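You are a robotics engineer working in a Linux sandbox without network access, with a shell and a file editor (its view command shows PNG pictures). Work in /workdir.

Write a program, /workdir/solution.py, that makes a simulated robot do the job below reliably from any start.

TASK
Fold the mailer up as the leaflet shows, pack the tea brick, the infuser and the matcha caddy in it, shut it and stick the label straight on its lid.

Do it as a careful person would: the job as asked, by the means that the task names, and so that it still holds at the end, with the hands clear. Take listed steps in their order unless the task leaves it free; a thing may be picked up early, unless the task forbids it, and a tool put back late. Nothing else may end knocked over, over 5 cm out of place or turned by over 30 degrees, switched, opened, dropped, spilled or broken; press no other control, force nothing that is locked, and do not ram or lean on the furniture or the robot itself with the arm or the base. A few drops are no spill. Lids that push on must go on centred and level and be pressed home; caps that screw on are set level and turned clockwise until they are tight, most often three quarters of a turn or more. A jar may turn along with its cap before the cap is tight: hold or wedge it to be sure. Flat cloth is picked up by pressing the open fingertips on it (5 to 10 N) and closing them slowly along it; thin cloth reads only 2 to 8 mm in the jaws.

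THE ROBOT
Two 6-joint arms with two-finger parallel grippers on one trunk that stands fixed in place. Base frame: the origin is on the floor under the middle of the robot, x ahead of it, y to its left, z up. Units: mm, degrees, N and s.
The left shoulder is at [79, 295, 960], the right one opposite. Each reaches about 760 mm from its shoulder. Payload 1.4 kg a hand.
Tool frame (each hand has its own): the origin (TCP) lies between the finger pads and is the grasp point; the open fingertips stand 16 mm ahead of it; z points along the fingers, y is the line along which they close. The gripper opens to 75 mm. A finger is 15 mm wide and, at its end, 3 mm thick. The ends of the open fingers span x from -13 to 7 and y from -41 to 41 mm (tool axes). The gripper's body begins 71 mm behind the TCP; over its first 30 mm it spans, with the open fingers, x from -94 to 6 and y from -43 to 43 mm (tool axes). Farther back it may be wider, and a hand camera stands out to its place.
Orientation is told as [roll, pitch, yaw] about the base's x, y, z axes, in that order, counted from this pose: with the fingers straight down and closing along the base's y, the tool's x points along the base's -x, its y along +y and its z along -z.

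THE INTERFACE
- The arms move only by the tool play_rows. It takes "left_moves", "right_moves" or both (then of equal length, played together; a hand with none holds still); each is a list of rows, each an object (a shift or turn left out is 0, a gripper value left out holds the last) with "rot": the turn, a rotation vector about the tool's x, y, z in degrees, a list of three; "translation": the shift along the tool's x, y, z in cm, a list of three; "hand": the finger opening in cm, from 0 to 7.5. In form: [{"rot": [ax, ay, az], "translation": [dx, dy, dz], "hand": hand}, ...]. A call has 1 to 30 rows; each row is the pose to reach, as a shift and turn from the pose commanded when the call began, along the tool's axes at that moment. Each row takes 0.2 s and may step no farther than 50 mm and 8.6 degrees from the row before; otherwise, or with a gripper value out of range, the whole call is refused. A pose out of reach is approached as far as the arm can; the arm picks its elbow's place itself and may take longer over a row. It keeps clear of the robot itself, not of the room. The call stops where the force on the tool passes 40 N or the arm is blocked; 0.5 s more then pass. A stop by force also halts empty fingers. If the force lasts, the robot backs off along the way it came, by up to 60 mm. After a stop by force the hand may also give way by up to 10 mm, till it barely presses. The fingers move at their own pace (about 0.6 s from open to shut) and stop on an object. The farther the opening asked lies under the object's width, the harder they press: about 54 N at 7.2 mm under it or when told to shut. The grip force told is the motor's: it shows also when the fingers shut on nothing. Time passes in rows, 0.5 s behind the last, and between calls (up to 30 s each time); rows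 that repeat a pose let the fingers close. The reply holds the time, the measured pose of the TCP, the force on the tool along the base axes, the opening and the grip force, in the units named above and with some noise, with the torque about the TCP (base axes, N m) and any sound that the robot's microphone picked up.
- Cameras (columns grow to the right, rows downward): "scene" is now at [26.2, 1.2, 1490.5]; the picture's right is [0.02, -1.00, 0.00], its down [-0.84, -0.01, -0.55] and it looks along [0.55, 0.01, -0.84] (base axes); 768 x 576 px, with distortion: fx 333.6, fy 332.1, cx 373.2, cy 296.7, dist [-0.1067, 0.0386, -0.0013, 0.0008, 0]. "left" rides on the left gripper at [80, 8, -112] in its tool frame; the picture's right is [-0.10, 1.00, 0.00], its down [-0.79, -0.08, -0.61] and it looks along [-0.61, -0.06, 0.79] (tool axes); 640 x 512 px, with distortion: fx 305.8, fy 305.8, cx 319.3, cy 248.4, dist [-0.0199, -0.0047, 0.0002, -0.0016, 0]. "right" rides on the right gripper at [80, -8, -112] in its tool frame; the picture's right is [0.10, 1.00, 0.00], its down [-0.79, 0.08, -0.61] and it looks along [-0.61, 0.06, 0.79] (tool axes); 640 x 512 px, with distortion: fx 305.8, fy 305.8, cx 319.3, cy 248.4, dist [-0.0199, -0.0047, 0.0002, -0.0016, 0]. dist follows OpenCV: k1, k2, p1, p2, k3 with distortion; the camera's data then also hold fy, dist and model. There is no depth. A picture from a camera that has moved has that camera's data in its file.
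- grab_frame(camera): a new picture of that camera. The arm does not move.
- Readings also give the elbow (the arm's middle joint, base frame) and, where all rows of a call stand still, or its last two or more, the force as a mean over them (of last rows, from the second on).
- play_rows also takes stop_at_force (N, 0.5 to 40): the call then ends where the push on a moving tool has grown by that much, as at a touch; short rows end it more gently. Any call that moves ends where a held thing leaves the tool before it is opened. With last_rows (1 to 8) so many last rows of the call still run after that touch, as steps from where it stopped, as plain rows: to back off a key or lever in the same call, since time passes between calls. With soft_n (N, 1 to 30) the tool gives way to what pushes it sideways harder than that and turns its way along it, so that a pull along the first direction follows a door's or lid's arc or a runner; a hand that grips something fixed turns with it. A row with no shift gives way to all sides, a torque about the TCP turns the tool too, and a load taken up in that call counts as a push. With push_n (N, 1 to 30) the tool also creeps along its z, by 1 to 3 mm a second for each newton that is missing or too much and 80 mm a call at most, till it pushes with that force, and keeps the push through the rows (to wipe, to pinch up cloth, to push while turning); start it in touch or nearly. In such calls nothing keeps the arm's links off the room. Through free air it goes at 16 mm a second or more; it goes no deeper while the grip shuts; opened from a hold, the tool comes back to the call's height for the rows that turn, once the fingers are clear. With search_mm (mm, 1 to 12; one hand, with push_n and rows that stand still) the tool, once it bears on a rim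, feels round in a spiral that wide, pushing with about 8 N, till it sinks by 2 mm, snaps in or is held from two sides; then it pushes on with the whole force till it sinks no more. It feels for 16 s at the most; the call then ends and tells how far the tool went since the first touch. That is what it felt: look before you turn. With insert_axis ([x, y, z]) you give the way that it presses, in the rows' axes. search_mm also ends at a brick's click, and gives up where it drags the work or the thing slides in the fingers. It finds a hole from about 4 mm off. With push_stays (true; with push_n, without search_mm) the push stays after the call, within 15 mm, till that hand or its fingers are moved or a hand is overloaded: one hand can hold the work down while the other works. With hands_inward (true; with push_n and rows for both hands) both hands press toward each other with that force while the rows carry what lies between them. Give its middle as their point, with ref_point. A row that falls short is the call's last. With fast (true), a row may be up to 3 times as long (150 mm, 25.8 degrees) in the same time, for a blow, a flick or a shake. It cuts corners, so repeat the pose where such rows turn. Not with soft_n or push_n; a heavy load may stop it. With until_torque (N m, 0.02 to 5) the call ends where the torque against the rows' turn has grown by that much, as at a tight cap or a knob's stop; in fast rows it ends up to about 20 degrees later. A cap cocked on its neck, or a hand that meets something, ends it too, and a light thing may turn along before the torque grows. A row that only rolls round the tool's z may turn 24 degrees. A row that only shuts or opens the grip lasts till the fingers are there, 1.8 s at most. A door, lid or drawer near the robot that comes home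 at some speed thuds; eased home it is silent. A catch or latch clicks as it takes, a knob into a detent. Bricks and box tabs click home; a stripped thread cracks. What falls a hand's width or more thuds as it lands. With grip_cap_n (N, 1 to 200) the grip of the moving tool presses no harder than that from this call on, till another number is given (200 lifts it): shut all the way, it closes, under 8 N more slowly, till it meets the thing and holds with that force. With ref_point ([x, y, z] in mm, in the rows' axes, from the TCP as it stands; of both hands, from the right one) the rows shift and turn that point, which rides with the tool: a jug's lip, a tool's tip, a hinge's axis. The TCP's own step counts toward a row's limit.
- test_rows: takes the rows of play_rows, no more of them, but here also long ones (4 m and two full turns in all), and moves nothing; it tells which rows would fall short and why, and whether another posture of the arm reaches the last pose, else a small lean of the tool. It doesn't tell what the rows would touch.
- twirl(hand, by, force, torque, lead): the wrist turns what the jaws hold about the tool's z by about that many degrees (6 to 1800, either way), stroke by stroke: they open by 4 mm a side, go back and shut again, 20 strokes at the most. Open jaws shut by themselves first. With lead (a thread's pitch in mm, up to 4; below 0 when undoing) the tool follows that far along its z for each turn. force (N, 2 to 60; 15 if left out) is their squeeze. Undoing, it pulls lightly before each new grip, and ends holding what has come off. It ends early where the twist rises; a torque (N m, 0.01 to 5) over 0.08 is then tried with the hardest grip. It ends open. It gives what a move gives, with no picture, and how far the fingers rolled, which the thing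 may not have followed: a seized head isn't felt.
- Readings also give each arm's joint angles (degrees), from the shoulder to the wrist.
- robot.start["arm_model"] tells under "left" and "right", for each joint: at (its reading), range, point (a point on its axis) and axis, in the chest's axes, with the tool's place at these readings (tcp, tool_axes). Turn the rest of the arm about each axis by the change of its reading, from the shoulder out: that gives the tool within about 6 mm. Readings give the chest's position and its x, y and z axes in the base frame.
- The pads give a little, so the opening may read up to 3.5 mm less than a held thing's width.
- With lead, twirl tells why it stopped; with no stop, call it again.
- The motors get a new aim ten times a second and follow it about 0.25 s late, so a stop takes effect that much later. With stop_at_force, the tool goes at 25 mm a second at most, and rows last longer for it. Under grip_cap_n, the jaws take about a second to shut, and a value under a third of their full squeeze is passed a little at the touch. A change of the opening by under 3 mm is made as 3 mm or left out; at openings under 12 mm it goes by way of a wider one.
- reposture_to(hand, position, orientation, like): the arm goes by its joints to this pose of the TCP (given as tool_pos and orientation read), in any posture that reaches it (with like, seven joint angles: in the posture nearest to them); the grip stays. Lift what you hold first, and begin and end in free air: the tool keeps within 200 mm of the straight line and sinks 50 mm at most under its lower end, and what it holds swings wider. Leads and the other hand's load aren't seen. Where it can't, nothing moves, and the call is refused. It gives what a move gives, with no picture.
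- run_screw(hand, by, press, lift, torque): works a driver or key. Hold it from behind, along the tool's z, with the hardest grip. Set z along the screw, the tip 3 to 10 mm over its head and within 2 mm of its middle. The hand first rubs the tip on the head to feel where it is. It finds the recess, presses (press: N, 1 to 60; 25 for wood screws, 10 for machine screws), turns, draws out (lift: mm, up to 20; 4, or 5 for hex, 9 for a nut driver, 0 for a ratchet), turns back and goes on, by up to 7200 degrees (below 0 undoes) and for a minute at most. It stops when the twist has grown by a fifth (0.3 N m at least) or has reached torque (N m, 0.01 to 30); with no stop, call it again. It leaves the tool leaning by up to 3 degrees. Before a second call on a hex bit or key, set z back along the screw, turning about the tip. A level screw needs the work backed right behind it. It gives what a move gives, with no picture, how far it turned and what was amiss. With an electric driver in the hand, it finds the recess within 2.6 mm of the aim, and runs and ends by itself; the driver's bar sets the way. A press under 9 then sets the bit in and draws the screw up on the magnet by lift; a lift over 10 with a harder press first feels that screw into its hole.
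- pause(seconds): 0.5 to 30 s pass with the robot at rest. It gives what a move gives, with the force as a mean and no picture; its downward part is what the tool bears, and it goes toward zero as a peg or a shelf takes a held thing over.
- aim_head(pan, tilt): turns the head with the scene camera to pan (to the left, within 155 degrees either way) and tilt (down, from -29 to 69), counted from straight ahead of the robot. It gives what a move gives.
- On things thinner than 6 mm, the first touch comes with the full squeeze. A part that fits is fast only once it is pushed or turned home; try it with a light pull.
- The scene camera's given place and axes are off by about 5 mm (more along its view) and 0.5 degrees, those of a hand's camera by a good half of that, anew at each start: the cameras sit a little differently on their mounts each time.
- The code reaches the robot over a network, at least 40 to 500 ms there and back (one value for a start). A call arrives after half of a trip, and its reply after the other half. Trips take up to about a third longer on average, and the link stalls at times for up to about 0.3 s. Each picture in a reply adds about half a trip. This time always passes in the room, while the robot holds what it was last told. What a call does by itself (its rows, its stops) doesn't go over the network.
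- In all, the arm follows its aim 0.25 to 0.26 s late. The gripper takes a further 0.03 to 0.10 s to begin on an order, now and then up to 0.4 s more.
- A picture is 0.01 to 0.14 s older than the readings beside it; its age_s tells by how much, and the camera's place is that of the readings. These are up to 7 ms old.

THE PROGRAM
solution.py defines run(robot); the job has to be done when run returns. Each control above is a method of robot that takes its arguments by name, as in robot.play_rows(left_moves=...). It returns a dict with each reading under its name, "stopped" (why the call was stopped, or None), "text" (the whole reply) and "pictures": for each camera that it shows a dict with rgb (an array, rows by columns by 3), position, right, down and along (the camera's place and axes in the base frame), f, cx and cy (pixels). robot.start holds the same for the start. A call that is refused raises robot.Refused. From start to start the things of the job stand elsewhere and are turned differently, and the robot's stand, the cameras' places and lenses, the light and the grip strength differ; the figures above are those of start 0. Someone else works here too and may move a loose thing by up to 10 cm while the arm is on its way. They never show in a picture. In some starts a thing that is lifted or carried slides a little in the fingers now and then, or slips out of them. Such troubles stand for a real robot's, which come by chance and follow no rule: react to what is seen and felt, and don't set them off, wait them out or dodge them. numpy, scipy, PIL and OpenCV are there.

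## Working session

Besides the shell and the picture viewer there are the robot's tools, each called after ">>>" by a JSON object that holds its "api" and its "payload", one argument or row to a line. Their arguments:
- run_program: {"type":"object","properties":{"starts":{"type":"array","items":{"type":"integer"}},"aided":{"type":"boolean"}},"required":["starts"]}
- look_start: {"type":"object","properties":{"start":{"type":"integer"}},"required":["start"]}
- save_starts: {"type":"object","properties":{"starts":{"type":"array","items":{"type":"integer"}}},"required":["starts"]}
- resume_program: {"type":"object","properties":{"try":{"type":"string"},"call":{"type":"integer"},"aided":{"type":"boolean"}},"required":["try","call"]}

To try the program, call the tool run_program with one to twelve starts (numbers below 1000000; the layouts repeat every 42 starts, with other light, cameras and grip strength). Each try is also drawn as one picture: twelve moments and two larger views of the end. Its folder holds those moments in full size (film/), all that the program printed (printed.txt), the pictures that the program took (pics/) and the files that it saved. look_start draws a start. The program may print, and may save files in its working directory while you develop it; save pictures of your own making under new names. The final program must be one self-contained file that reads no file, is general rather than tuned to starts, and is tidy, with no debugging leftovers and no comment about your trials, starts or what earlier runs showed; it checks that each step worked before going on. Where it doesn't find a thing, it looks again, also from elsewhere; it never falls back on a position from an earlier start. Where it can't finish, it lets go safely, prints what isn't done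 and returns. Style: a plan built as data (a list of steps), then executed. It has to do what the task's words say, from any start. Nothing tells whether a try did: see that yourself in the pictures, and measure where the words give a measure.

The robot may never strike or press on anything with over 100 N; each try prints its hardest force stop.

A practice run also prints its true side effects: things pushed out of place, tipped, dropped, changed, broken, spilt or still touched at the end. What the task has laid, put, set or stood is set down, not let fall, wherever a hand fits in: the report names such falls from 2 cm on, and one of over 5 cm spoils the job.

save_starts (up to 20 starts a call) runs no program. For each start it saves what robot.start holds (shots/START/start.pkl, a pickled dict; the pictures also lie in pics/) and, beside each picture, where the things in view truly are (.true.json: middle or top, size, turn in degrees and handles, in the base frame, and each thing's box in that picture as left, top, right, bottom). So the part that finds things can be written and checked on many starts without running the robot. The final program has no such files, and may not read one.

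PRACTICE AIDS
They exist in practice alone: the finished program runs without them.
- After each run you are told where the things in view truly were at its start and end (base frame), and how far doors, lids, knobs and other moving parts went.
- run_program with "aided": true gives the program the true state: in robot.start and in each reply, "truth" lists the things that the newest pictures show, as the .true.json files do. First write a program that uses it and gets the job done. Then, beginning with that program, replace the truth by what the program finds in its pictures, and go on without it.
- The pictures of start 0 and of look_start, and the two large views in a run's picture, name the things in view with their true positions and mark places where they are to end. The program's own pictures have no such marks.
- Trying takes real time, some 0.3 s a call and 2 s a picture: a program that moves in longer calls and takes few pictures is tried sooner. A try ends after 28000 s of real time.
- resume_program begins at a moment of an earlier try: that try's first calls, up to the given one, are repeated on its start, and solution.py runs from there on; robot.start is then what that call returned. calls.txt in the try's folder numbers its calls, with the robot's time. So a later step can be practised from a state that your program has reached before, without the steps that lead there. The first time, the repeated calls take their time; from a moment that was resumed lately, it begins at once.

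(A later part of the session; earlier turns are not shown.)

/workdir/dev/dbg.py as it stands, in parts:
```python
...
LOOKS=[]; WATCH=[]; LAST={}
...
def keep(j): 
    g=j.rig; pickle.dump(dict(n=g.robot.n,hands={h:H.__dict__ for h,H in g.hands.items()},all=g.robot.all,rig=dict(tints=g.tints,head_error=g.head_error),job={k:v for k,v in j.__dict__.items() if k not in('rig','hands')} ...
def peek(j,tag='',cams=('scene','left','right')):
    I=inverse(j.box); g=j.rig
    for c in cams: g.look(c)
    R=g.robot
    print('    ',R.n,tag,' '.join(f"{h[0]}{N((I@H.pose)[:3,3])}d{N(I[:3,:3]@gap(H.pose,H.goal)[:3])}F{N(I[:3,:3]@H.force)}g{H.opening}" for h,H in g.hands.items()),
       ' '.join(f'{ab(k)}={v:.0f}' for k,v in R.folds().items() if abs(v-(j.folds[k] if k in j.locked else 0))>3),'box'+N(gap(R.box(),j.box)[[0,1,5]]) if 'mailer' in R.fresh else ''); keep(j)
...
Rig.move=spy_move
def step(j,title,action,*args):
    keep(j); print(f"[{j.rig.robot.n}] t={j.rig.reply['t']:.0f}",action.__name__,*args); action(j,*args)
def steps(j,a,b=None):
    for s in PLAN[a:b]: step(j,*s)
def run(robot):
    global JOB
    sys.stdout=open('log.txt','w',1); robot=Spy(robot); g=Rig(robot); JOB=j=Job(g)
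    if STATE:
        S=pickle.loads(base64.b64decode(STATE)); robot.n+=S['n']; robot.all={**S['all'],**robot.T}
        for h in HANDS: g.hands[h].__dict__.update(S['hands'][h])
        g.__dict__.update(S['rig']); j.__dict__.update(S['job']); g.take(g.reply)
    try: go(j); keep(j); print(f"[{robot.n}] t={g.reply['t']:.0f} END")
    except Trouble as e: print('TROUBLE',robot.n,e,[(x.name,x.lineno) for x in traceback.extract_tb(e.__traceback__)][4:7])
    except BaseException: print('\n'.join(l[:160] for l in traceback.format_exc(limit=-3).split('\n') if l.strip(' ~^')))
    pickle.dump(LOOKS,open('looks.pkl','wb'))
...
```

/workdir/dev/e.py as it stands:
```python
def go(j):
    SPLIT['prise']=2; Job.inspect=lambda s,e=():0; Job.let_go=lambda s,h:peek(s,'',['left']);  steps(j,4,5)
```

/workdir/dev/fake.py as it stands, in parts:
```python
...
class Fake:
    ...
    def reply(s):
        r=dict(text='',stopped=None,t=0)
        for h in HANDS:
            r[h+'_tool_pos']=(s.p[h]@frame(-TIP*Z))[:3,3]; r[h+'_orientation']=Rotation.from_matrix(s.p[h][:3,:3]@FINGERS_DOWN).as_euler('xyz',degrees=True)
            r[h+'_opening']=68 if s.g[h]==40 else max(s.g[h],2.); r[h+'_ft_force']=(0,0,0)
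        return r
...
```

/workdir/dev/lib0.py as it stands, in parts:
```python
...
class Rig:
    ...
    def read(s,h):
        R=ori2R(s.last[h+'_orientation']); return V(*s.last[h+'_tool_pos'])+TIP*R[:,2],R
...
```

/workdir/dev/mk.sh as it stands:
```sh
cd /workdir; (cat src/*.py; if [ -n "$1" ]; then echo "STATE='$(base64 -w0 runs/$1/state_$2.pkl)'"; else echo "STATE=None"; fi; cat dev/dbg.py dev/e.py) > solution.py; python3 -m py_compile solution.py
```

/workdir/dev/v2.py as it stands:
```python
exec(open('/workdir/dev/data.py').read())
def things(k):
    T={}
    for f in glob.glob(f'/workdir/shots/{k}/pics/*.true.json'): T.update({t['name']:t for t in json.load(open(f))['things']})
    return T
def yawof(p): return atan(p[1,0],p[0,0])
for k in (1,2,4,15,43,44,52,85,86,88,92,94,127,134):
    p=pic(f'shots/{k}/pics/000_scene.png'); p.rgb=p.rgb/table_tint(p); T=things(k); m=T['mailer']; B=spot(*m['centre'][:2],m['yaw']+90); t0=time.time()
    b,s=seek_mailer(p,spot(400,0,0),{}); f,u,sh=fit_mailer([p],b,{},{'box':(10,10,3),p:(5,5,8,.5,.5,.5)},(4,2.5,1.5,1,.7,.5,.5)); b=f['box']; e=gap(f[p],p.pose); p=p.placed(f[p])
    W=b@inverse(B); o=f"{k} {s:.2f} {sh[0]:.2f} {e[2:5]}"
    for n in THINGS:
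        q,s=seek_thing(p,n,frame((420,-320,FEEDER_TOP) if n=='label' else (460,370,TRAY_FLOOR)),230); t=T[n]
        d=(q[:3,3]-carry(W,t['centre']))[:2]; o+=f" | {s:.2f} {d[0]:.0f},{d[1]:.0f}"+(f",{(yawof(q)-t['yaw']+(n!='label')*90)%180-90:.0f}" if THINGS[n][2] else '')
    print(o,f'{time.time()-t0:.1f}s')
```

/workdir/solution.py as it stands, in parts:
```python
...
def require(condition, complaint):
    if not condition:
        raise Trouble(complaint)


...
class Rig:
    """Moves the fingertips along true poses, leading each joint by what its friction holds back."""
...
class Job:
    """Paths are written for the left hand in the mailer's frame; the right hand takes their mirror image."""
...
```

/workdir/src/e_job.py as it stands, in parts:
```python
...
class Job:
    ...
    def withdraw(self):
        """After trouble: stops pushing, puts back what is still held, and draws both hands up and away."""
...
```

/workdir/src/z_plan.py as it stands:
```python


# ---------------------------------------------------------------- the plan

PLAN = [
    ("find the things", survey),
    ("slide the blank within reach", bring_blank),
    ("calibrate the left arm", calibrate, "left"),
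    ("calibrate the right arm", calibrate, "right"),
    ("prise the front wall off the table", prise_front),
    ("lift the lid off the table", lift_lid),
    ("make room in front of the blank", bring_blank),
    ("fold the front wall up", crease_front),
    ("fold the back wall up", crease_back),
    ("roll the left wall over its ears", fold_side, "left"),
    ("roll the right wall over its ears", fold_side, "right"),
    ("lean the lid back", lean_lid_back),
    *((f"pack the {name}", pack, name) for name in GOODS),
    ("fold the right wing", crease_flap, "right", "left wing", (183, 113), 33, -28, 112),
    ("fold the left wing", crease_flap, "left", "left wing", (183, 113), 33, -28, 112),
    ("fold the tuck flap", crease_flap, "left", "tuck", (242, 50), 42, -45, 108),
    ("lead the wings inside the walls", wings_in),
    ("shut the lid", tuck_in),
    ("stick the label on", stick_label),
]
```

View /workdir/start0/pics/000_scene.png

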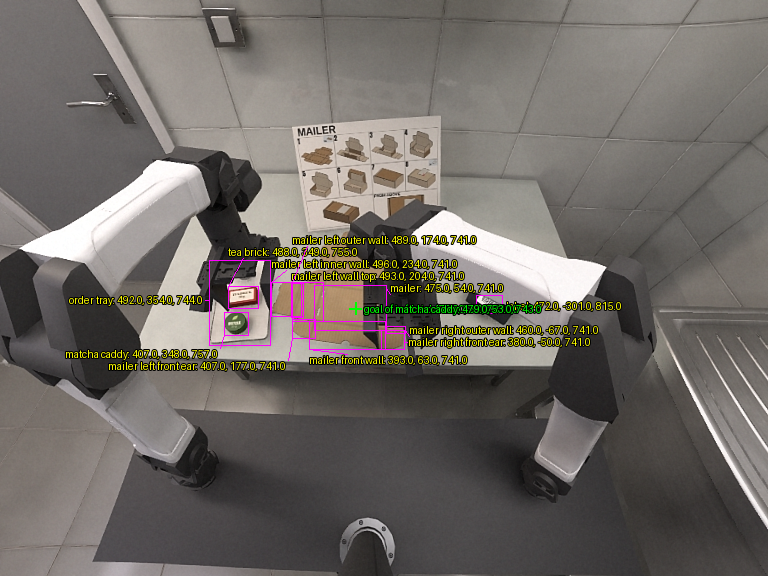

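```bash
cd /workdir && cat >> src/z_plan.py <<'EOF'
ATTEMPTS = 3


def carry_out(job, title, action, *details):
    """Tries a step, backing off after each trouble. Tells whether it worked."""
    troubles = Trouble, job.rig.robot.Refused
    for _ in range(ATTEMPTS):
        try:
            action(job, *details)
            return True
        except troubles as trouble:
            print(f"Trouble trying to {title}: {trouble}")
        for _ in range(ATTEMPTS):
            with contextlib.suppress(*troubles):
                job.withdraw()
                break
    return False


def run(robot):
    job = Job(Rig(robot))
    for index, step in enumerate(PLAN):
        if not carry_out(job, *step):
            print("Not done:", "; ".join(title for title, *_ in PLAN[index:]))
            return
    print("The mailer is packed, shut and labelled.")
EOF
python3 - <<'EOF'
import re
s=open('/workdir/dev/dbg.py').read()
s=s.replace('WATCH','PEEK')
s=s.replace('''def step(j,title,action,*args):
    keep(j); print(f"[{j.rig.robot.n}] t={j.rig.reply['t']:.0f}",action.__name__,*args); action(j,*args)
''','''def step(j,title,action,*args):
    def step(j,*args):
        keep(j); print(f"[{j.rig.robot.n}] t={j.rig.reply['t']:.0f}",action.__name__,*args[:2]); pickle.dump(LOOKS,open('looks.pkl','wb'))
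        try: action(j,*args)
        except Trouble as e:
            print('TROUBLE',j.rig.robot.n,[(x.name,x.line[:60]) for x in traceback.extract_tb(e.__traceback__) if x.name not in ('step','require','move','play','spy_move','spy_play','spy_sight')][-2:]); peek(j,'after'); raise
    if RETRY: require(carry_out(j,title,step,*args),'given up')
    else: step(j,*args)
RETRY=True
''')
s=s.replace("print('TROUBLE',robot.n,e,[(x.name,x.lineno) for x in traceback.extract_tb(e.__traceback__)][4:7])","print('STOP',robot.n,e)")
open('/workdir/dev/dbg.py','w').write(s)
s=open('/workdir/dev/v2.py').read().replace(",(4,2.5,1.5,1,.7,.5,.5))",")"); open('/workdir/dev/v2.py','w').write(s)
EOF
echo 'def go(j): steps(j,0)' > dev/e.py; sh dev/mk.sh; python3 dev/v2.py; cat dev/model.py dev/all.py; grep -n "def lean_lid" -A14 runs/054_start1/solution.py; grep -n "def clamp" -A10 runs/054_start1/solution.py; grep -n "^def go" -A12 runs/054_start1/solution.py
```

```text
1 0.94 0.80 [-2.4  0.  -0.1] | 0.94 1,-2,1 | 0.71 -1,-5 | 0.84 -0,-3 | 0.94 -3,1,-1 0.5s
2 0.96 0.89 [-5.2 -0.1 -0.2] | 0.96 -3,-1,-0 | 0.70 -5,-4 | 0.87 -6,-3 | 0.97 2,1,-0 0.5s
4 0.95 0.85 [-1.7  0.1 -0.1] | 0.92 2,-3,-2 | 0.65 -3,-4 | 0.84 -0,-4 | 0.93 -2,2,-0 0.5s
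15 0.94 0.89 [-3.2 -0.1 -0.2] | 0.95 0,-2,1 | 0.76 -2,-4 | 0.84 -1,-4 | 0.95 -2,2,0 0.4s
43 0.95 0.83 [-5.1 -0.  -0.3] | 0.95 2,-1,0 | 0.69 -1,-5 | 0.86 1,-3 | 0.94 -2,2,0 0.4s
44 0.96 0.88 [-6.6 -0.1  0. ] | 0.95 -2,0,-0 | 0.74 -5,-4 | 0.84 -6,-1 | 0.94 2,2,-0 0.4s
52 0.96 0.85 [-4.9 -0.1 -0.1] | 0.97 -4,-0,-1 | 0.69 -5,-1 | 0.87 -5,-2 | 0.95 2,2,-1 0.4s
85 0.97 0.81 [-5.5  0.  -0. ] | 0.96 1,-1,0 | 0.69 0,-4 | 0.86 1,-2 | 0.94 -3,2,-1 0.4s
86 0.96 0.85 [-6.6  0.  -0.1] | 0.94 -4,-1,1 | 0.73 -5,-3 | 0.84 -7,-3 | 0.90 3,1,-1 0.4s
88 0.96 0.85 [-5.5 -0.  -0. ] | 0.94 2,-1,0 | 0.77 -0,-3 | 0.88 2,-2 | 0.88 -3,1,-0 0.4s
92 0.94 0.88 [-12.3   0.1   0.1] | 0.94 1,-2,2 | 0.76 -1,-5 | 0.83 -1,-5 | 0.96 -2,0,0 0.4s
94 0.94 0.84 [-1.  -0.1 -0. ] | 0.92 2,-1,-1 | 0.66 1,-2 | 0.79 3,-3 | 0.91 -3,2,0 0.6s
127 0.94 0.80 [-1.7  0.  -0.1] | 0.95 1,-2,1 | 0.72 0,-4 | 0.85 1,-2 | 0.95 -3,2,0 0.4s
134 0.96 0.86 [-2.2 -0.  -0.1] | 0.97 3,-1,0 | 0.75 0,-3 | 0.86 1,-1 | 0.95 -3,2,0 0.4s
from scipy.spatial import ConvexHull
import itertools
def boxpts(x,y,z): return np.array(list(itertools.product(x,y,z)),float)
def cyl(c,ax,r,l0,l1,n=12):
    ax=unit(ax); a=unit(np.cross(ax,(0.3,0.5,0.81))); b=np.cross(ax,a); t=np.arange(n)*360/n
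    ring=r*(np.outer(cos(t),a)+np.outer(sin(t),b)); return np.vstack([c+ring+l*ax for l in (l0,l1)])
FING=np.vstack([boxpts((-2,6),(0,2.5),(0,)),boxpts((-13,7),(0,4),(-10,)),boxpts((-76,3),(0,22),(-70,))])
def hand_parts(h,grip):
    s=SIDE[h]
    return dict(fa=FING+(0,grip/2,0),fb=(FING+(0,grip/2,0))*(1,-1,1),
      slide=boxpts((-86,3),(-max(grip/2+22,40),max(grip/2+22,40)),(-72,-84)),body=boxpts((-92,4),(-43,43),(-87,-110)),
      motor=cyl(vec(-44,0,0),Z,31,-110,-212),cam=boxpts((66,96),(8*s-14,8*s+14),(-122,-154)),stalk=np.vstack([boxpts((80,),(8*s-5,8*s+5),(-135,-145)),boxpts((-20,),(-5,5),(-135,-145))]))
def _samples(poly):
    poly=np.array(poly,float); e=along_edges([poly],4)[0]; lo,hi=poly.min(0),poly.max(0)
    G=np.stack(np.meshgrid(np.arange(lo[0]+3,hi[0],7),np.arange(lo[1]+3,hi[1],7)),-1).reshape(-1,2)
    G=G[[cv2.pointPolygonTest(np.float32(poly),tuple(map(float,g)),False)>0 for g in G]]
    P=np.vstack([poly,e,G]); return np.c_[P,np.full(len(P),1.4)]
PSAMP={k:_samples(v[3]) for k,v in PANELS.items()}
import functools
@functools.lru_cache(None)
def hulls(h,grip):
    out={}
    for k,v in hand_parts(h,grip).items():
        c=ConvexHull(v); E=np.unique(np.round(c.equations,4),axis=0)
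        pts=np.vstack([v]+[v[a]+np.outer((0.25,.5,.75),v[b]-v[a]) for s in c.simplices for a,b in ((s[0],s[1]),(s[1],s[2]),(s[0],s[2])) if np.linalg.norm(v[a]-v[b])>35])
        out[k]=(E,np.unique(np.round(pts,1),axis=0))
    return out
def to_hand(h,grip,pose,pts):
    L=carry(inverse(pose),pts); return {k:(L@E[:,:3].T+E[:,3]).max(1).min() for k,(E,_) in hulls(h,round(grip)).items()}
def arm_spheres(h,pose):
    q=arm_angles(h,pose); _,(sh,el,cu,wr,mo)=arm_chain(h,q)
    S=[(cu,48),(wr,33),(wr+0.8*(mo-wr),38),((cu+wr)/2+0.5*(mo-wr),35)]+[(cu+t*(el-cu),38) for t in (.2,.4,.6,.8,1)]
    return np.array([s[0] for s in S]),np.array([s[1] for s in S])
def box_sd(P,lo,hi):
    d=np.maximum(vec(*lo)-P,P-vec(*hi)); return np.linalg.norm(np.maximum(d,0),axis=1)+np.minimum(d.max(1),0)
def clear(h,pose,grip,B,folds=None,other=None,feeder=250):
    """world pose; returns dict of clearances"""
    H=hulls(h,round(grip)); body=carry(pose,np.vstack([p for k,(E,p) in H.items() if k[0]!='f'])); C,r=arm_spheres(h,pose); o={}
    q=arm_angles(h,pose); m=np.minimum(q-JOINT_LOW,JOINT_HIGH-q); o['J%d'%(m.argmin()+1)]=m.min()
    o['table']=min(body[:,2].min(),(C[:,2]-r).min())-TABLE
    P=np.vstack([body,C[:4]]); R=np.r_[np.zeros(len(body)),r[:4]]
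    o['plate']=(box_sd(P,(-200,-400,800),(165,400,862))-R).min()-9
    y=B[1,3]; o['feeder']=(box_sd(P,(260,y-feeder-170,700),(620,y-feeder,817))-R).min()
    o['tray']=(box_sd(P,(220,y+245,700),(660,y+520,770))-R).min()
    if folds is not None:
        for k in PANELS:
            W=carry(B@panel_pose(k,folds),PSAMP[k]); d=to_hand(h,grip,pose,W); d['wrist']=(np.linalg.norm(W[:,None]-C,axis=2)-r).min(); p=min(d,key=d.get); o[k+'/'+p]=d[p]-1.4
    if other is not None:
        op,og=other; oh=OTHER[h]; C2,r2=arm_spheres(oh,op)
        d=[(np.linalg.norm(C[:,None]-C2,axis=2)-r[:,None]-r2).min()]
        for (a,ag,ap),(b,bg,bp,c,rr) in (((h,grip,pose),(oh,og,op,C2,r2)),((oh,og,op),(h,grip,pose,C,r))):
            A=carry(ap,np.vstack([p for E,p in hulls(a,round(ag)).values()]))
            d.append(min(to_hand(b,bg,bp,A).values())); d.append((np.linalg.norm(A[:,None]-c,axis=2)-rr).min())
        o['arm']=min(d)
    return o
def brief(o,lim=10): return ' '.join(f'{k}={v:.0f}' for k,v in sorted(o.items(),key=lambda t:t[1]) if v<lim)
def world(h,B,pose):
    M=MIRRORS[h]
    return B@M@pose@M
def worst(h,pose,grip,boxes,folds=None,skip=(),feeder=260,other=None):
    w=(99,'')
    for x,y,yaw in boxes:
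        B=frame((x,y,TABLE),turn(Z*yaw))
        o=clear(h,world(h,B,pose),grip,B,folds,other and (world(OTHER[h],B,other[0]),other[1]),feeder=feeder); folds=None
        o={k:v for k,v in o.items() if not k.startswith(skip)}
        k=min(o,key=o.get); w=min(w,(round(o[k]),f'{k}@{y}'))
    return w
def touch(pose,grip,name,folds,h='left'):
    d=to_hand(h,grip,pose,carry(panel_pose(name,folds),PSAMP[name])); p=min(d,key=d.get); return d[p]-1.4,p
def sweep(path,name,folds,boxes,holder=None,by=None,n=6):
    """follows a left-hand path in the box frame, pushing one crease along"""
    f=dict(folds); f.setdefault(name,0); last=path[0].after(At(None,0,0))
    for at in path:
        at=at.after(last); w=(99,''); part=''
        for k in range(n):
            p=between(last.pose,at.pose,(k+1)/n)
            while f[name]<185 and (t:=touch(p,at.grip,by or name,f))[0]<0: f[name]+=2; part=t[1]
            if k%2:
                for h in HANDS: w=min(w,(*worst(h,p,at.grip,boxes[h],f if h=='left' else None,skip=((by or name)+'/f',),other=None if holder is None else (holder,0),feeder=250 if h=="left" else 320),h[0]))
        print(at.pose[:3,3].round(),f[name],part,w); last=at
import glob,pickle,sys,json
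for f in sorted(glob.glob('/workdir/src/*.py'))+['/workdir/dev/model.py']: exec(compile(open(f).read(),f,'exec'))
np.set_printoptions(precision=1,suppress=True,linewidth=170)
691:    def clamp(self, hand):
692-        """Pinches the front wall, sets it upright and presses it on the table."""
693-        def wall(angle, v, z, **more):
694-            at = to((-55.5, v, z), lean(0, 30, 90), **more)
695-            at.pose = panel_pose("front", {"front": angle - 90}) @ at.pose
696-            return at
697-
698-        angle = min(self.folds["front"], 86)
699-        self.move(hand, [wall(angle - 8, 150, 110, grip=45, speed=220), wall(angle, 55, 75), wall(angle, 35, 22, speed=80),
700-                         At(grip=0, rows=5), wall(89, 35, 22, push=-12 * Z, rows=5)])
701-
895:def go(j):
896-    j.clamp('left'); j.carry_to('left',spot(400,25,0))
897-    j.crease_flap('right','left wing',(183,113),33,-28,112)
898-    j.unclamp('left'); j.locate()
899-    j.clamp('right'); j.sight()
900-    j.crease_flap('left','left wing',(183,113),33,-28,112); j.sight()
901-    j.crease_flap('left','tuck',(242,50),42,-45,108)
902-    j.unclamp('right'); j.locate(); keep(j,'flaps'); j.peek()
```

```bash
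cd /workdir && grep -n "def lean_lid" -A12 /tmp/old_job.py; grep -n "def clamp" -A10 /tmp/old_job.py; for r in $(grep -l "j.lean_lid" runs/0*/solution.py); do echo $r; grep -n "^def go" -A6 $r; done | tail -24; grep -n "^def go" -A9 runs/055_start1/solution.py runs/056_start1/solution.py
```

```text
303:    def lean_lid(self, hand):
304-        def lid(angle, **more):
305-            return to(carry(panel_pose("lid", {"back": 89, "lid": angle}), (190, 55, CARD + 2)), lean(-45, 20, 0), **more)
306-
307-        self.move(hand, [lid(25, grip=0), lid(0), lid(-40, push=(1.5, 0, -1), speed=80), At(rows=10), lid(-10, push=0), lid(20)])
308-
309-    def pack(self, name):
310-        width, spin, roll, way = GOODS[name]
311-        place = self.find(name)
312-        grasp = max((place @ frame(axes=turn(Z * heading)) @ to((0, 0, 7), lean(-25, 0, 0)).pose
313-                     for heading in range(0, 360, 180 if name == "tea brick" else 10)), key=lambda pose: joint_room("left", pose))
314-        self.rig.move({"left": [At(grip=75)]})
315-        self.rig.swing("left", frame(100 * Z) @ grasp)
207:    def clamp(self, hand, z=22):
208-        """Pinches the front wall, sets it upright and presses it on the table."""
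209-        def wall(angle, v, z, **more):
210-            at = to((-55.5, v, z), lean(0, 30, 90), **more)
211-            at.pose = panel_pose("front", {"front": angle - 90}) @ at.pose
212-            return at
213-
214-        angle = min(self.folds["front"], 86)
215-        self.move(hand, [wall(angle - 8, 150, 110, grip=45, speed=220), wall(angle, 55, 75), wall(angle, 35, z, speed=80),
216-                         At(grip=0, rows=5), wall(89, 35, z, push=-12 * Z, rows=5)])
217-
runs/056_start1/solution.py
926:def goods(j):
927-    I=inverse(j.rig.robot.box()); print([(carry(I,t['centre']).round(),t['yaw'],t['tilt']) for t in map(j.rig.robot.all.get,GOODS)])
928-VIEWS=[(0,10,0,-40,0,110),(5,30,20,-20,30,70),(30,25,-20,-10,0,60),(45,0,10,-10,60,110),(60,40,0,10,0,70),(85,20,25,40,40,90),(90,5,-15,30,90,120),(110,30,-10,50,20,60)]
929-def calibrate(g,B,h):
930-    s=SIDE[h]; H=g.hands[h]; S=[];P=[];lag=[]
931-    for k,(hd,pi,ro,u,v,z) in enumerate(VIEWS):
932-        pose=frame(B[:3,3]+vec(u,s*v,z),attitude(-s*hd,pi,s*ro))
--
941:def go(j):
942-    g=j.rig
943-    for h in HANDS: g.swing(h,j.hands[h].goal)
944-    j.clamp('left'); j.carry_to('left',spot(400,25,0))
945-    j.lean_lid('right'); j.unclamp('left'); j.locate(); keep(j)
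946-    for n in GOODS:
947-        j.pack(n); j.locate(); goods(j)
runs/055_start1/solution.py:906:def go(j):
runs/055_start1/solution.py-907-    g=j.rig
runs/055_start1/solution.py-908-    def err(h): H=j.hands[h]; print(g.robot.n,g.reply['t'],h,H.way,H.angles-H.aim,gap(H.pose,H.goal))
runs/055_start1/solution.py-909-    for h in HANDS:
runs/055_start1/solution.py-910-        err(h); g.swing(h,j.hands[h].goal); err(h)
runs/055_start1/solution.py-911-    keep(j)
runs/055_start1/solution.py-912-    g.swing('left',frame((450,330,850),turn(Z*80)@lean(-25,0,0))); err('left')
runs/055_start1/solution.py-913-    g.swing('left',frame((400,250,850),turn(Z*-80)@lean(-25,0,0))); err('left')
runs/055_start1/solution.py-914-    j.park(); err('left')
--
runs/056_start1/solution.py:926:def goods(j):
runs/056_start1/solution.py-927-    I=inverse(j.rig.robot.box()); print([(carry(I,t['centre']).round(),t['yaw'],t['tilt']) for t in map(j.rig.robot.all.get,GOODS)])
runs/056_start1/solution.py-928-VIEWS=[(0,10,0,-40,0,110),(5,30,20,-20,30,70),(30,25,-20,-10,0,60),(45,0,10,-10,60,110),(60,40,0,10,0,70),(85,20,25,40,40,90),(90,5,-15,30,90,120),(110,30,-10,50,20,60)]
runs/056_start1/solution.py-929-def calibrate(g,B,h):
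runs/056_start1/solution.py-930-    s=SIDE[h]; H=g.hands[h]; S=[];P=[];lag=[]
runs/056_start1/solution.py-931-    for k,(hd,pi,ro,u,v,z) in enumerate(VIEWS):
runs/056_start1/solution.py-932-        pose=frame(B[:3,3]+vec(u,s*v,z),attitude(-s*hd,pi,s*ro))
runs/056_start1/solution.py-933-        if joint_room(h,pose)<5: print('skip',k); continue
runs/056_start1/solution.py-934-        g.move({h:([At(frame(60*Z)@pose)] if k==0 else [])+[At(pose),At()]},speed=200)
runs/056_start1/solution.py-935-        p=g.look(h); P.append(p); c=camera_from_blank(p,B)
--
runs/056_start1/solution.py:941:def go(j):
runs/056_start1/solution.py-942-    g=j.rig
runs/056_start1/solution.py-943-    for h in HANDS: g.swing(h,j.hands[h].goal)
runs/056_start1/solution.py-944-    j.clamp('left'); j.carry_to('left',spot(400,25,0))
runs/056_start1/solution.py-945-    j.lean_lid('right'); j.unclamp('left'); j.locate(); keep(j)
runs/056_start1/solution.py-946-    for n in GOODS:
runs/056_start1/solution.py-947-        j.pack(n); j.locate(); goods(j)
runs/056_start1/solution.py-948-    for h in HANDS: g.swing(h,j.hands[h].goal)
runs/056_start1/solution.py-949-    keep(j,'packed'); j.peek()
```

>>> {"api": "run_program", "payload": {
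  "starts": [0,5,6,14,3,9],
  "aided": true
}}

```text
start 0: the program ran to its end; ended at 209 s after 114 calls; force stops 1, the hardest at 40 N; side effects: none; picture: runs/080_start0/film.png
truly, at the start (base frame, mm): mailer middle [475.0, 54.0, 741.0], turned -97.0 degrees; tea brick middle [488.0, 349.0, 755.0], turned -79.0 degrees; mailer inside top [479.0, 53.0, 743.0], turned -97.0 degrees; infuser middle [569.0, 364.0, 757.0], turned -83.0 degrees; matcha caddy middle [407.0, 348.0, 757.0], turned -83.0 degrees; label middle [472.0, -301.0, 815.0], turned -129.0 degrees; mailer right front ear middle [380.0, -50.0, 741.0], turned to -0.0 degrees (shut 90.0, open 0.0); mailer front wall middle [393.0, 63.0, 741.0], turned to 0.0 degrees (shut 90.0, open 0.0); mailer left front ear middle [407.0, 177.0, 741.0], turned to -0.0 degrees (shut 90.0, open 0.0); mailer right outer wall middle [460.0, -67.0, 741.0], turned to -0.0 degrees (shut 90.0, open 0.0); mailer right wall top middle [457.0, -97.0, 741.0], turned to 0.0 degrees (shut 90.0, open 0.0); mailer right inner wall middle [453.0, -127.0, 741.0], turned to 0.0 degrees (shut 90.0, open 0.0); mailer left wall top middle [493.0, 204.0, 741.0], turned to 0.0 degrees (shut 90.0, open 0.0); mailer left inner wall middle [496.0, 234.0, 741.0], turned to 0.0 degrees (shut 90.0, open 0.0); mailer left outer wall middle [489.0, 174.0, 741.0], turned to -0.0 degrees (shut 90.0, open 0.0); order tray middle [492.0, 354.0, 744.0], turned -83.0 degrees
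truly, at the end (base frame, mm): mailer middle [442.0, 6.0, 742.0], turned -74.0 degrees; tea brick middle [488.0, 349.0, 755.0], turned -79.0 degrees; mailer inside top [445.0, 7.0, 743.0], turned -74.0 degrees; infuser middle [569.0, 364.0, 757.0], turned -83.0 degrees; matcha caddy middle [407.0, 348.0, 757.0], turned -83.0 degrees; label middle [472.0, -301.0, 815.0], turned -129.0 degrees; order tray middle [492.0, 354.0, 744.0], turned -83.0 degrees; label feeder middle [503.0, -326.0, 777.0], turned -129.0 degrees; mailer left inner wall middle [390.0, 180.0, 742.0], turned to 0.0 degrees (shut 90.0, open 0.0); mailer left wall top middle [399.0, 151.0, 742.0], turned to 0.1 degrees (shut 90.0, open 0.0); sponge middle [0.0, -818.0, 911.0]; mailer left outer wall middle [407.0, 122.0, 742.0], turned to 0.3 degrees (shut 90.0, open 0.0); mailer left front ear middle [331.0, 92.0, 742.0], turned to 0.4 degrees (shut 90.0, open 0.0)
truly, parts that move: mailer right front ear turns from 90 (shut) to 0 (open) degrees: -0 at the start, -0 to 0.1 on the way, 0.1 at the end; mailer front wall turns from 90 (shut) to 0 (open) degrees: 0 at the start, 0 to 4.3 on the way, 0.2 at the end; mailer left front ear turns from 90 (shut) to 0 (open) degrees: -0 at the start, -0 to 0.4 on the way, 0.4 at the end; mailer right outer wall turns from 90 (shut) to 0 (open) degrees: -0 at the start, -0 to 0.2 on the way, 0.1 at the end; mailer right wall top turns from 90 (shut) to 0 (open) degrees: 0 at the start, 0 to 0.2 on the way, 0.1 at the end; mailer right inner wall turns from 90 (shut) to 0 (open) degrees: 0 at the start, 0 to 0.1 on the way, 0 at the end; mailer left wall top turns from 90 (shut) to 0 (open) degrees: 0 at the start, 0 to 0.1 on the way, 0.1 at the end;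 mailer left inner wall turns from 90 (shut) to 0 (open) degrees: 0 at the start, 0 to 0.1 on the way, 0 at the end

start 5: the program ran to its end; ended at 506 s after 266 calls; force stops 0; side effects: none; picture: runs/080_start5/film.png
truly, at the start (base frame, mm): mailer middle [302.0, 72.0, 741.0], turned -120.0 degrees; tea brick middle [383.0, 369.0, 755.0], turned -99.0 degrees; mailer inside top [305.0, 70.0, 743.0], turned -120.0 degrees; infuser middle [465.0, 354.0, 757.0], turned -103.0 degrees; matcha caddy middle [307.0, 396.0, 757.0], turned -103.0 degrees; label middle [368.0, -267.0, 815.0], turned -126.0 degrees; mailer right outer wall middle [241.0, -32.0, 741.0], turned to -0.0 degrees (shut 90.0, open 0.0); mailer right wall top middle [225.0, -59.0, 741.0], turned to 0.0 degrees (shut 90.0, open 0.0); mailer right back ear middle [315.0, -68.0, 741.0], turned to 0.0 degrees (shut 90.0, open 0.0); order tray middle [389.0, 372.0, 744.0], turned -103.0 degrees; mailer right inner wall middle [210.0, -85.0, 741.0], turned to 0.0 degrees (shut 90.0, open 0.0); mailer right front ear middle [174.0, 15.0, 741.0], turned to -0.0 degrees (shut 90.0, open 0.0); mailer back wall middle [374.0, 30.0, 741.0], turned to -0.0 degrees (shut 90.0, open 0.0); mailer front wall middle [231.0, 114.0, 741.0], turned to 0.0 degrees (shut 90.0, open 0.0); mailer right lid wing middle [393.0, -99.0, 741.0], turned to 0.0 degrees (shut 90.0, open 0.0); mailer left front ear middle [289.0, 212.0, 741.0], turned to -0.0 degrees (shut 90.0, open 0.0)
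truly, at the end (base frame, mm): mailer middle [403.0, 11.0, 741.0], turned -88.0 degrees; tea brick middle [383.0, 369.0, 755.0], turned -99.0 degrees; mailer inside top [407.0, 11.0, 743.0], turned -88.0 degrees; infuser middle [465.0, 354.0, 757.0], turned -103.0 degrees; matcha caddy middle [307.0, 396.0, 757.0], turned -103.0 degrees; label middle [368.0, -267.0, 815.0], turned -126.0 degrees; order tray middle [389.0, 372.0, 744.0], turned -103.0 degrees; label feeder middle [400.0, -290.0, 777.0], turned -126.0 degrees; mailer left inner wall middle [399.0, 149.0, 785.0], turned to 58.9 degrees (shut 90.0, open 0.0); mailer left wall top middle [399.0, 159.0, 758.0], turned to 43.1 degrees (shut 90.0, open 0.0); mailer right inner wall middle [408.0, -171.0, 743.0], turned to 0.0 degrees (shut 90.0, open 0.0); mailer left outer wall middle [399.0, 131.0, 748.0], turned to 14.6 degrees (shut 90.0, open 0.0); mailer right wall top middle [407.0, -141.0, 742.0], turned to 0.9 degrees (shut 90.0, open 0.0); mailer left front ear middle [363.0, 103.0, 772.0], turned to 81.5 degrees (shut 90.0, open 0.0); mailer right front ear middle [345.0, -105.0, 767.0], turned to -0.8 degrees (shut 90.0, open 0.0); mailer left lid wing middle [461.0, 106.0, 853.0], turned to 53.1 degrees (shut 90.0, open 0.0)
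truly, parts that move: mailer right outer wall turns from 90 (shut) to 0 (open) degrees: -0 at the start, -0.1 to 1.8 on the way, 0.7 at the end; mailer right wall top turns from 90 (shut) to 0 (open) degrees: 0 at the start, 0 to 2 on the way, 0.9 at the end; mailer right back ear turns from 90 (shut) to 0 (open) degrees: 0 at the start, -71.7 to 0 on the way, -29.6 at the end; mailer right inner wall turns from 90 (shut) to 0 (open) degrees: 0 at the start, 0 to 0.1 on the way, 0 at the end; mailer right front ear turns from 90 (shut) to 0 (open) degrees: -0 at the start, -2.6 to 0.9 on the way, -0.8 at the end; mailer back wall turns from 90 (shut) to 0 (open) degrees: -0 at the start, -0.5 to 160.4 on the way, 79 at the end; mailer front wall turns from 90 (shut) to 0 (open) degrees: 0 at the start, 0 to 136.2 on the way, 78.1 at the end; mailer right lid wing turns from 90 (shut) to 0 (open) degrees: 0 at the start, 0 to 0.1 on the way, 0 at the end

start 6: the program ran to its end; ended at 261 s after 154 calls; force stops 2, the hardest at 40 N; side effects: none; picture: runs/080_start6/film.png
truly, at the start (base frame, mm): mailer middle [332.0, 151.0, 741.0], turned -96.0 degrees; tea brick middle [434.0, 441.0, 755.0], turned -90.0 degrees; mailer inside top [336.0, 151.0, 743.0], turned -96.0 degrees; infuser middle [517.0, 439.0, 757.0], turned -94.0 degrees; matcha caddy middle [355.0, 456.0, 757.0], turned -94.0 degrees; label middle [355.0, -217.0, 815.0], turned -95.0 degrees; mailer right front ear middle [239.0, 46.0, 741.0], turned to -0.0 degrees (shut 90.0, open 0.0); mailer right outer wall middle [319.0, 31.0, 741.0], turned to -0.0 degrees (shut 90.0, open 0.0); mailer right wall top middle [316.0, 0.0, 741.0], turned to 0.0 degrees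 (shut 90.0, open 0.0); mailer right inner wall middle [313.0, -30.0, 741.0], turned to 0.0 degrees (shut 90.0, open 0.0); mailer front wall middle [249.0, 160.0, 741.0], turned to 0.0 degrees (shut 90.0, open 0.0); mailer right back ear middle [401.0, 29.0, 741.0], turned to 0.0 degrees (shut 90.0, open 0.0); mailer left inner wall middle [350.0, 332.0, 741.0], turned to 0.0 degrees (shut 90.0, open 0.0); mailer left wall top middle [347.0, 302.0, 741.0], turned to 0.0 degrees (shut 90.0, open 0.0); mailer left outer wall middle [344.0, 271.0, 741.0], turned to -0.0 degrees (shut 90.0, open 0.0); mailer left front ear middle [262.0, 273.0, 741.0], turned to -0.0 degrees (shut 90.0, open 0.0)
truly, at the end (base frame, mm): mailer middle [433.0, 99.0, 741.0], turned -76.0 degrees; tea brick middle [434.0, 441.0, 755.0], turned -90.0 degrees; mailer inside top [436.0, 100.0, 743.0], turned -76.0 degrees; infuser middle [517.0, 439.0, 757.0], turned -94.0 degrees; matcha caddy middle [355.0, 456.0, 757.0], turned -94.0 degrees; label middle [355.0, -217.0, 815.0], turned -95.0 degrees; order tray middle [439.0, 445.0, 744.0], turned -94.0 degrees; label feeder middle [395.0, -220.0, 777.0], turned -95.0 degrees; mailer left inner wall middle [390.0, 276.0, 742.0], turned to -0.0 degrees (shut 90.0, open 0.0); mailer left wall top middle [397.0, 246.0, 742.0], turned to 0.1 degrees (shut 90.0, open 0.0); mailer left front ear middle [327.0, 191.0, 749.0], turned to 0.0 degrees (shut 90.0, open 0.0); mailer left outer wall middle [404.0, 216.0, 742.0], turned to 0.1 degrees (shut 90.0, open 0.0); mailer left back ear middle [479.0, 227.0, 759.0], turned to 0.1 degrees (shut 90.0, open 0.0); mailer left lid wing middle [542.0, 230.0, 815.0], turned to 8.7 degrees (shut 90.0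, open 0.0)
truly, parts that move: mailer right front ear turns from 90 (shut) to 0 (open) degrees: -0 at the start, -0 to 1.2 on the way, 1.2 at the end; mailer right outer wall turns from 90 (shut) to 0 (open) degrees: -0 at the start, -0 to 2.1 on the way, 0.6 at the end; mailer right wall top turns from 90 (shut) to 0 (open) degrees: 0 at the start, 0 to 0.1 on the way, 0.1 at the end; mailer right inner wall turns from 90 (shut) to 0 (open) degrees: 0 at the start, 0 to 0 on the way, 0 at the end; mailer front wall turns from 90 (shut) to 0 (open) degrees: 0 at the start, 0 to 37.2 on the way, 17.6 at the end; mailer right back ear turns from 90 (shut) to 0 (open) degrees: 0 at the start, -0.1 to 0 on the way, 0 at the end; mailer left inner wall turns from 90 (shut) to 0 (open) degrees: 0 at the start, 0 to 0 on the way, -0 at the end; mailer left wall top turns from 90 (shut) to 0 (open) degrees: 0 at the start, 0 to 0.1 on the way, 0.1 at the end

start 14: the program ran to its end; ended at 175 s after 115 calls; force stops 0; side effects: none; picture: runs/080_start14/film.png
truly, at the start (base frame, mm): mailer middle [350.0, -131.0, 741.0], turned -89.0 degrees; tea brick middle [367.0, 269.0, 755.0], turned -49.0 degrees; mailer inside top [354.0, -131.0, 743.0], turned -89.0 degrees; infuser middle [431.0, 322.0, 757.0], turned -53.0 degrees; matcha caddy middle [298.0, 228.0, 757.0], turned -53.0 degrees; label middle [357.0, -416.0, 815.0], turned -94.0 degrees; mailer front wall middle [267.0, -132.0, 741.0], turned to 0.0 degrees (shut 90.0, open 0.0); order tray middle [369.0, 275.0, 744.0], turned -53.0 degrees; mailer left front ear middle [267.0, -18.0, 741.0], turned to -0.0 degrees (shut 90.0, open 0.0); mailer left outer wall middle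 [348.0, -10.0, 741.0], turned to -0.0 degrees (shut 90.0, open 0.0); mailer back wall middle [433.0, -130.0, 741.0], turned to -0.0 degrees (shut 90.0, open 0.0); mailer right front ear middle [269.0, -246.0, 741.0], turned to -0.0 degrees (shut 90.0, open 0.0); mailer right outer wall middle [351.0, -252.0, 741.0], turned to -0.0 degrees (shut 90.0, open 0.0); mailer left wall top middle [348.0, 21.0, 741.0], turned to 0.0 degrees (shut 90.0, open 0.0); mailer left inner wall middle [348.0, 51.0, 741.0], turned to 0.0 degrees (shut 90.0, open 0.0); mailer left back ear middle [430.0, -16.0, 741.0], turned to 0.0 degrees (shut 90.0, open 0.0)
truly, at the end (base frame, mm): mailer middle [381.0, -72.0, 742.0], turned -71.0 degrees; tea brick middle [367.0, 269.0, 755.0], turned -49.0 degrees; mailer inside top [385.0, -71.0, 743.0], turned -71.0 degrees; infuser middle [431.0, 322.0, 757.0], turned -53.0 degrees; matcha caddy middle [298.0, 228.0, 757.0], turned -53.0 degrees; label middle [357.0, -416.0, 815.0], turned -94.0 degrees; label feeder middle [396.0, -419.0, 777.0], turned -94.0 degrees; order tray middle [369.0, 275.0, 744.0], turned -53.0 degrees; mailer right front ear middle [340.0, -207.0, 742.0], turned to 0.0 degrees (shut 90.0, open 0.0); mailer right inner wall middle [440.0, -245.0, 742.0], turned to 0.0 degrees (shut 90.0, open 0.0); mailer right wall top middle [430.0, -216.0, 742.0], turned to 0.0 degrees (shut 90.0, open 0.0); mailer right outer wall middle [420.0, -187.0, 742.0], turned to 0.0 degrees (shut 90.0, open 0.0); mailer left inner wall middle [323.0, 100.0, 742.0], turned to 0.0 degrees (shut 90.0, open 0.0); mailer front wall middle [303.0, -99.0, 742.0], turned to 0.6 degrees (shut 90.0, open 0.0)
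truly, parts that move: mailer front wall turns from 90 (shut) to 0 (open) degrees: 0 at the start, 0 to 2.7 on the way, 0.6 at the end; mailer left front ear turns from 90 (shut) to 0 (open) degrees: -0 at the start, -0 to -0 on the way, 0 at the end; mailer left outer wall turns from 90 (shut) to 0 (open) degrees: -0 at the start, -0 to 0.2 on the way, 0.2 at the end; mailer back wall turns from 90 (shut) to 0 (open) degrees: -0 at the start, -0 to -0 on the way, -0 at the end; mailer right front ear turns from 90 (shut) to 0 (open) degrees: -0 at the start, -0 to -0 on the way, 0 at the end; mailer right outer wall turns from 90 (shut) to 0 (open) degrees: -0 at the start, -0 to 0.1 on the way, 0 at the end; mailer left wall top turns from 90 (shut) to 0 (open) degrees: 0 at the start, 0 to 0 on the way, 0 at the end; mailer left inner wall turns from 90 (shut) to 0 (open) degrees: 0 at the start, 0 to 0 on the way, 0 at the end

start 3: the program ran to its end; ended at 166 s after 115 calls; force stops 0; side effects: none; picture: runs/080_start3/film.png
truly, at the start (base frame, mm): mailer middle [284.0, -55.0, 741.0], turned -71.0 degrees; tea brick middle [408.0, 300.0, 755.0], turned 76.0 degrees; mailer inside top [288.0, -54.0, 743.0], turned -71.0 degrees; infuser middle [328.0, 322.0, 757.0], turned 72.0 degrees; matcha caddy middle [482.0, 267.0, 757.0], turned 72.0 degrees; label middle [299.0, -394.0, 815.0], turned -84.0 degrees; mailer right outer wall middle [324.0, -169.0, 741.0], turned to -0.0 degrees (shut 90.0, open 0.0); mailer right wall top middle [334.0, -198.0, 741.0], turned to 0.0 degrees (shut 90.0, open 0.0); mailer right back ear middle [399.0, -136.0, 741.0], turned to 0.0 degrees (shut 90.0, open 0.0); mailer right front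 ear middle [245.0, -190.0, 741.0], turned to -0.0 degrees (shut 90.0, open 0.0); mailer back wall middle [363.0, -27.0, 741.0], turned to -0.0 degrees (shut 90.0, open 0.0); mailer front wall middle [206.0, -82.0, 741.0], turned to 0.0 degrees (shut 90.0, open 0.0); mailer right inner wall middle [344.0, -227.0, 741.0], turned to 0.0 degrees (shut 90.0, open 0.0); mailer right lid wing middle [474.0, -97.0, 741.0], turned to 0.0 degrees (shut 90.0, open 0.0); mailer lid middle [439.0, -1.0, 741.0], turned to -0.0 degrees (shut 90.0, open 0.0); mailer left outer wall middle [244.0, 59.0, 741.0], turned to -0.0 degrees (shut 90.0, open 0.0)
truly, at the end (base frame, mm): mailer middle [370.0, -31.0, 742.0], turned -69.0 degrees; tea brick middle [408.0, 300.0, 755.0], turned 76.0 degrees; mailer inside top [374.0, -30.0, 743.0], turned -69.0 degrees; infuser middle [328.0, 322.0, 757.0], turned 72.0 degrees; matcha caddy middle [482.0, 267.0, 757.0], turned 72.0 degrees; label middle [299.0, -394.0, 815.0], turned -84.0 degrees; label feeder middle [339.0, -390.0, 777.0], turned -84.0 degrees; order tray middle [402.0, 298.0, 744.0], turned 72.0 degrees; mailer right front ear middle [336.0, -167.0, 746.0], turned to 0.0 degrees (shut 90.0, open 0.0); mailer right inner wall middle [436.0, -201.0, 742.0], turned to -0.0 degrees (shut 90.0, open 0.0); mailer left inner wall middle [304.0, 139.0, 742.0], turned to -0.0 degrees (shut 90.0, open 0.0); mailer right wall top middle [425.0, -173.0, 742.0], turned to -0.0 degrees (shut 90.0, open 0.0); mailer right outer wall middle [414.0, -144.0, 742.0], turned to 0.1 degrees (shut 90.0, open 0.0); mailer left wall top middle [315.0, 111.0, 742.0], turned to 0.0 degrees (shut 90.0, open 0.0); mailer left back ear middle [405.0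, 105.0, 742.0], turned to 0.3 degrees (shut 90.0, open 0.0)
truly, parts that move: mailer right outer wall turns from 90 (shut) to 0 (open) degrees: -0 at the start, -0 to 0.1 on the way, 0.1 at the end; mailer right wall top turns from 90 (shut) to 0 (open) degrees: 0 at the start, 0 to 0 on the way, -0 at the end; mailer right back ear turns from 90 (shut) to 0 (open) degrees: 0 at the start, 0 to 0.1 on the way, 0.1 at the end; mailer right front ear turns from 90 (shut) to 0 (open) degrees: -0 at the start, -0 to -0 on the way, 0 at the end; mailer back wall turns from 90 (shut) to 0 (open) degrees: -0 at the start, -0.1 to -0 on the way, -0.1 at the end; mailer front wall turns from 90 (shut) to 0 (open) degrees: 0 at the start, 0 to 9.7 on the way, 9.7 at the end; mailer right inner wall turns from 90 (shut) to 0 (open) degrees: 0 at the start, 0 to 0 on the way, -0 at the end; mailer right lid wing turns from 90 (shut) to 0 (open) degrees: 0 at the start, 0 to 0.1 on the way, 0.1 at the end

start 9: the program ran to its end; ended at 410 s after 214 calls; force stops 0; side effects: none; picture: runs/080_start9/film.png
truly, at the start (base frame, mm): mailer middle [401.0, 38.0, 741.0], turned -87.0 degrees; tea brick middle [457.0, 336.0, 755.0], turned -79.0 degrees; mailer inside top [405.0, 38.0, 743.0], turned -87.0 degrees; infuser middle [538.0, 350.0, 757.0], turned -83.0 degrees; matcha caddy middle [376.0, 334.0, 757.0], turned -83.0 degrees; label middle [418.0, -314.0, 815.0], turned -117.0 degrees; mailer right front ear middle [326.0, -81.0, 741.0], turned to -0.0 degrees (shut 90.0, open 0.0); mailer front wall middle [318.0, 33.0, 741.0], turned to 0.0 degrees (shut 90.0, open 0.0); mailer right outer wall middle [408.0, -83.0, 741.0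], turned to -0.0 degrees (shut 90.0, open 0.0); mailer right wall top middle [410.0, -114.0, 741.0], turned to 0.0 degrees (shut 90.0, open 0.0); mailer right inner wall middle [411.0, -144.0, 741.0], turned to 0.0 degrees (shut 90.0, open 0.0); mailer left front ear middle [313.0, 147.0, 741.0], turned to -0.0 degrees (shut 90.0, open 0.0); mailer left inner wall middle [390.0, 220.0, 741.0], turned to 0.0 degrees (shut 90.0, open 0.0); mailer left wall top middle [392.0, 189.0, 741.0], turned to 0.0 degrees (shut 90.0, open 0.0); mailer right back ear middle [489.0, -72.0, 741.0], turned to 0.0 degrees (shut 90.0, open 0.0); mailer left outer wall middle [394.0, 158.0, 741.0], turned to -0.0 degrees (shut 90.0, open 0.0)
truly, at the end (base frame, mm): mailer middle [402.0, -34.0, 741.0], turned -89.0 degrees; tea brick middle [457.0, 336.0, 755.0], turned -79.0 degrees; mailer inside top [406.0, -34.0, 743.0], turned -89.0 degrees; infuser middle [538.0, 350.0, 757.0], turned -83.0 degrees; matcha caddy middle [376.0, 334.0, 757.0], turned -83.0 degrees; label middle [418.0, -314.0, 815.0], turned -117.0 degrees; label feeder middle [454.0, -332.0, 777.0], turned -117.0 degrees; order tray middle [461.0, 340.0, 744.0], turned -83.0 degrees; mailer right inner wall middle [406.0, -216.0, 743.0], turned to 0.1 degrees (shut 90.0, open 0.0); mailer right wall top middle [405.0, -186.0, 742.0], turned to 0.9 degrees (shut 90.0, open 0.0); mailer right front ear middle [345.0, -150.0, 767.0], turned to -2.5 degrees (shut 90.0, open 0.0); mailer right outer wall middle [405.0, -155.0, 742.0], turned to 0.7 degrees (shut 90.0, open 0.0); mailer right lid wing middle [481.0, -135.0, 849.0], turned to 0.0 degrees (shut 90.0, open 0.0); mailer left wall top middle [398.0,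 113.0, 762.0], turned to 50.1 degrees (shut 90.0, open 0.0); mailer right back ear middle [475.0, -144.0, 765.0], turned to -26.8 degrees (shut 90.0, open 0.0); mailer left inner wall middle [399.0, 95.0, 785.0], turned to 64.7 degrees (shut 90.0, open 0.0)
truly, parts that move: mailer right front ear turns from 90 (shut) to 0 (open) degrees: -0 at the start, -14.8 to 1.1 on the way, -2.5 at the end; mailer front wall turns from 90 (shut) to 0 (open) degrees: 0 at the start, 0 to 141.8 on the way, 83 at the end; mailer right outer wall turns from 90 (shut) to 0 (open) degrees: -0 at the start, -0.2 to 1.8 on the way, 0.7 at the end; mailer right wall top turns from 90 (shut) to 0 (open) degrees: 0 at the start, 0 to 1.9 on the way, 0.9 at the end; mailer right inner wall turns from 90 (shut) to 0 (open) degrees: 0 at the start, 0 to 0.1 on the way, 0.1 at the end; mailer left front ear turns from 90 (shut) to 0 (open) degrees: -0 at the start, -14.8 to 154.4 on the way, 88.5 at the end; mailer left inner wall turns from 90 (shut) to 0 (open) degrees: 0 at the start, 0 to 111.6 on the way, 64.7 at the end; mailer left wall top turns from 90 (shut) to 0 (open) degrees: 0 at the start, 0 to 98.2 on the way, 50.1 at the end
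```

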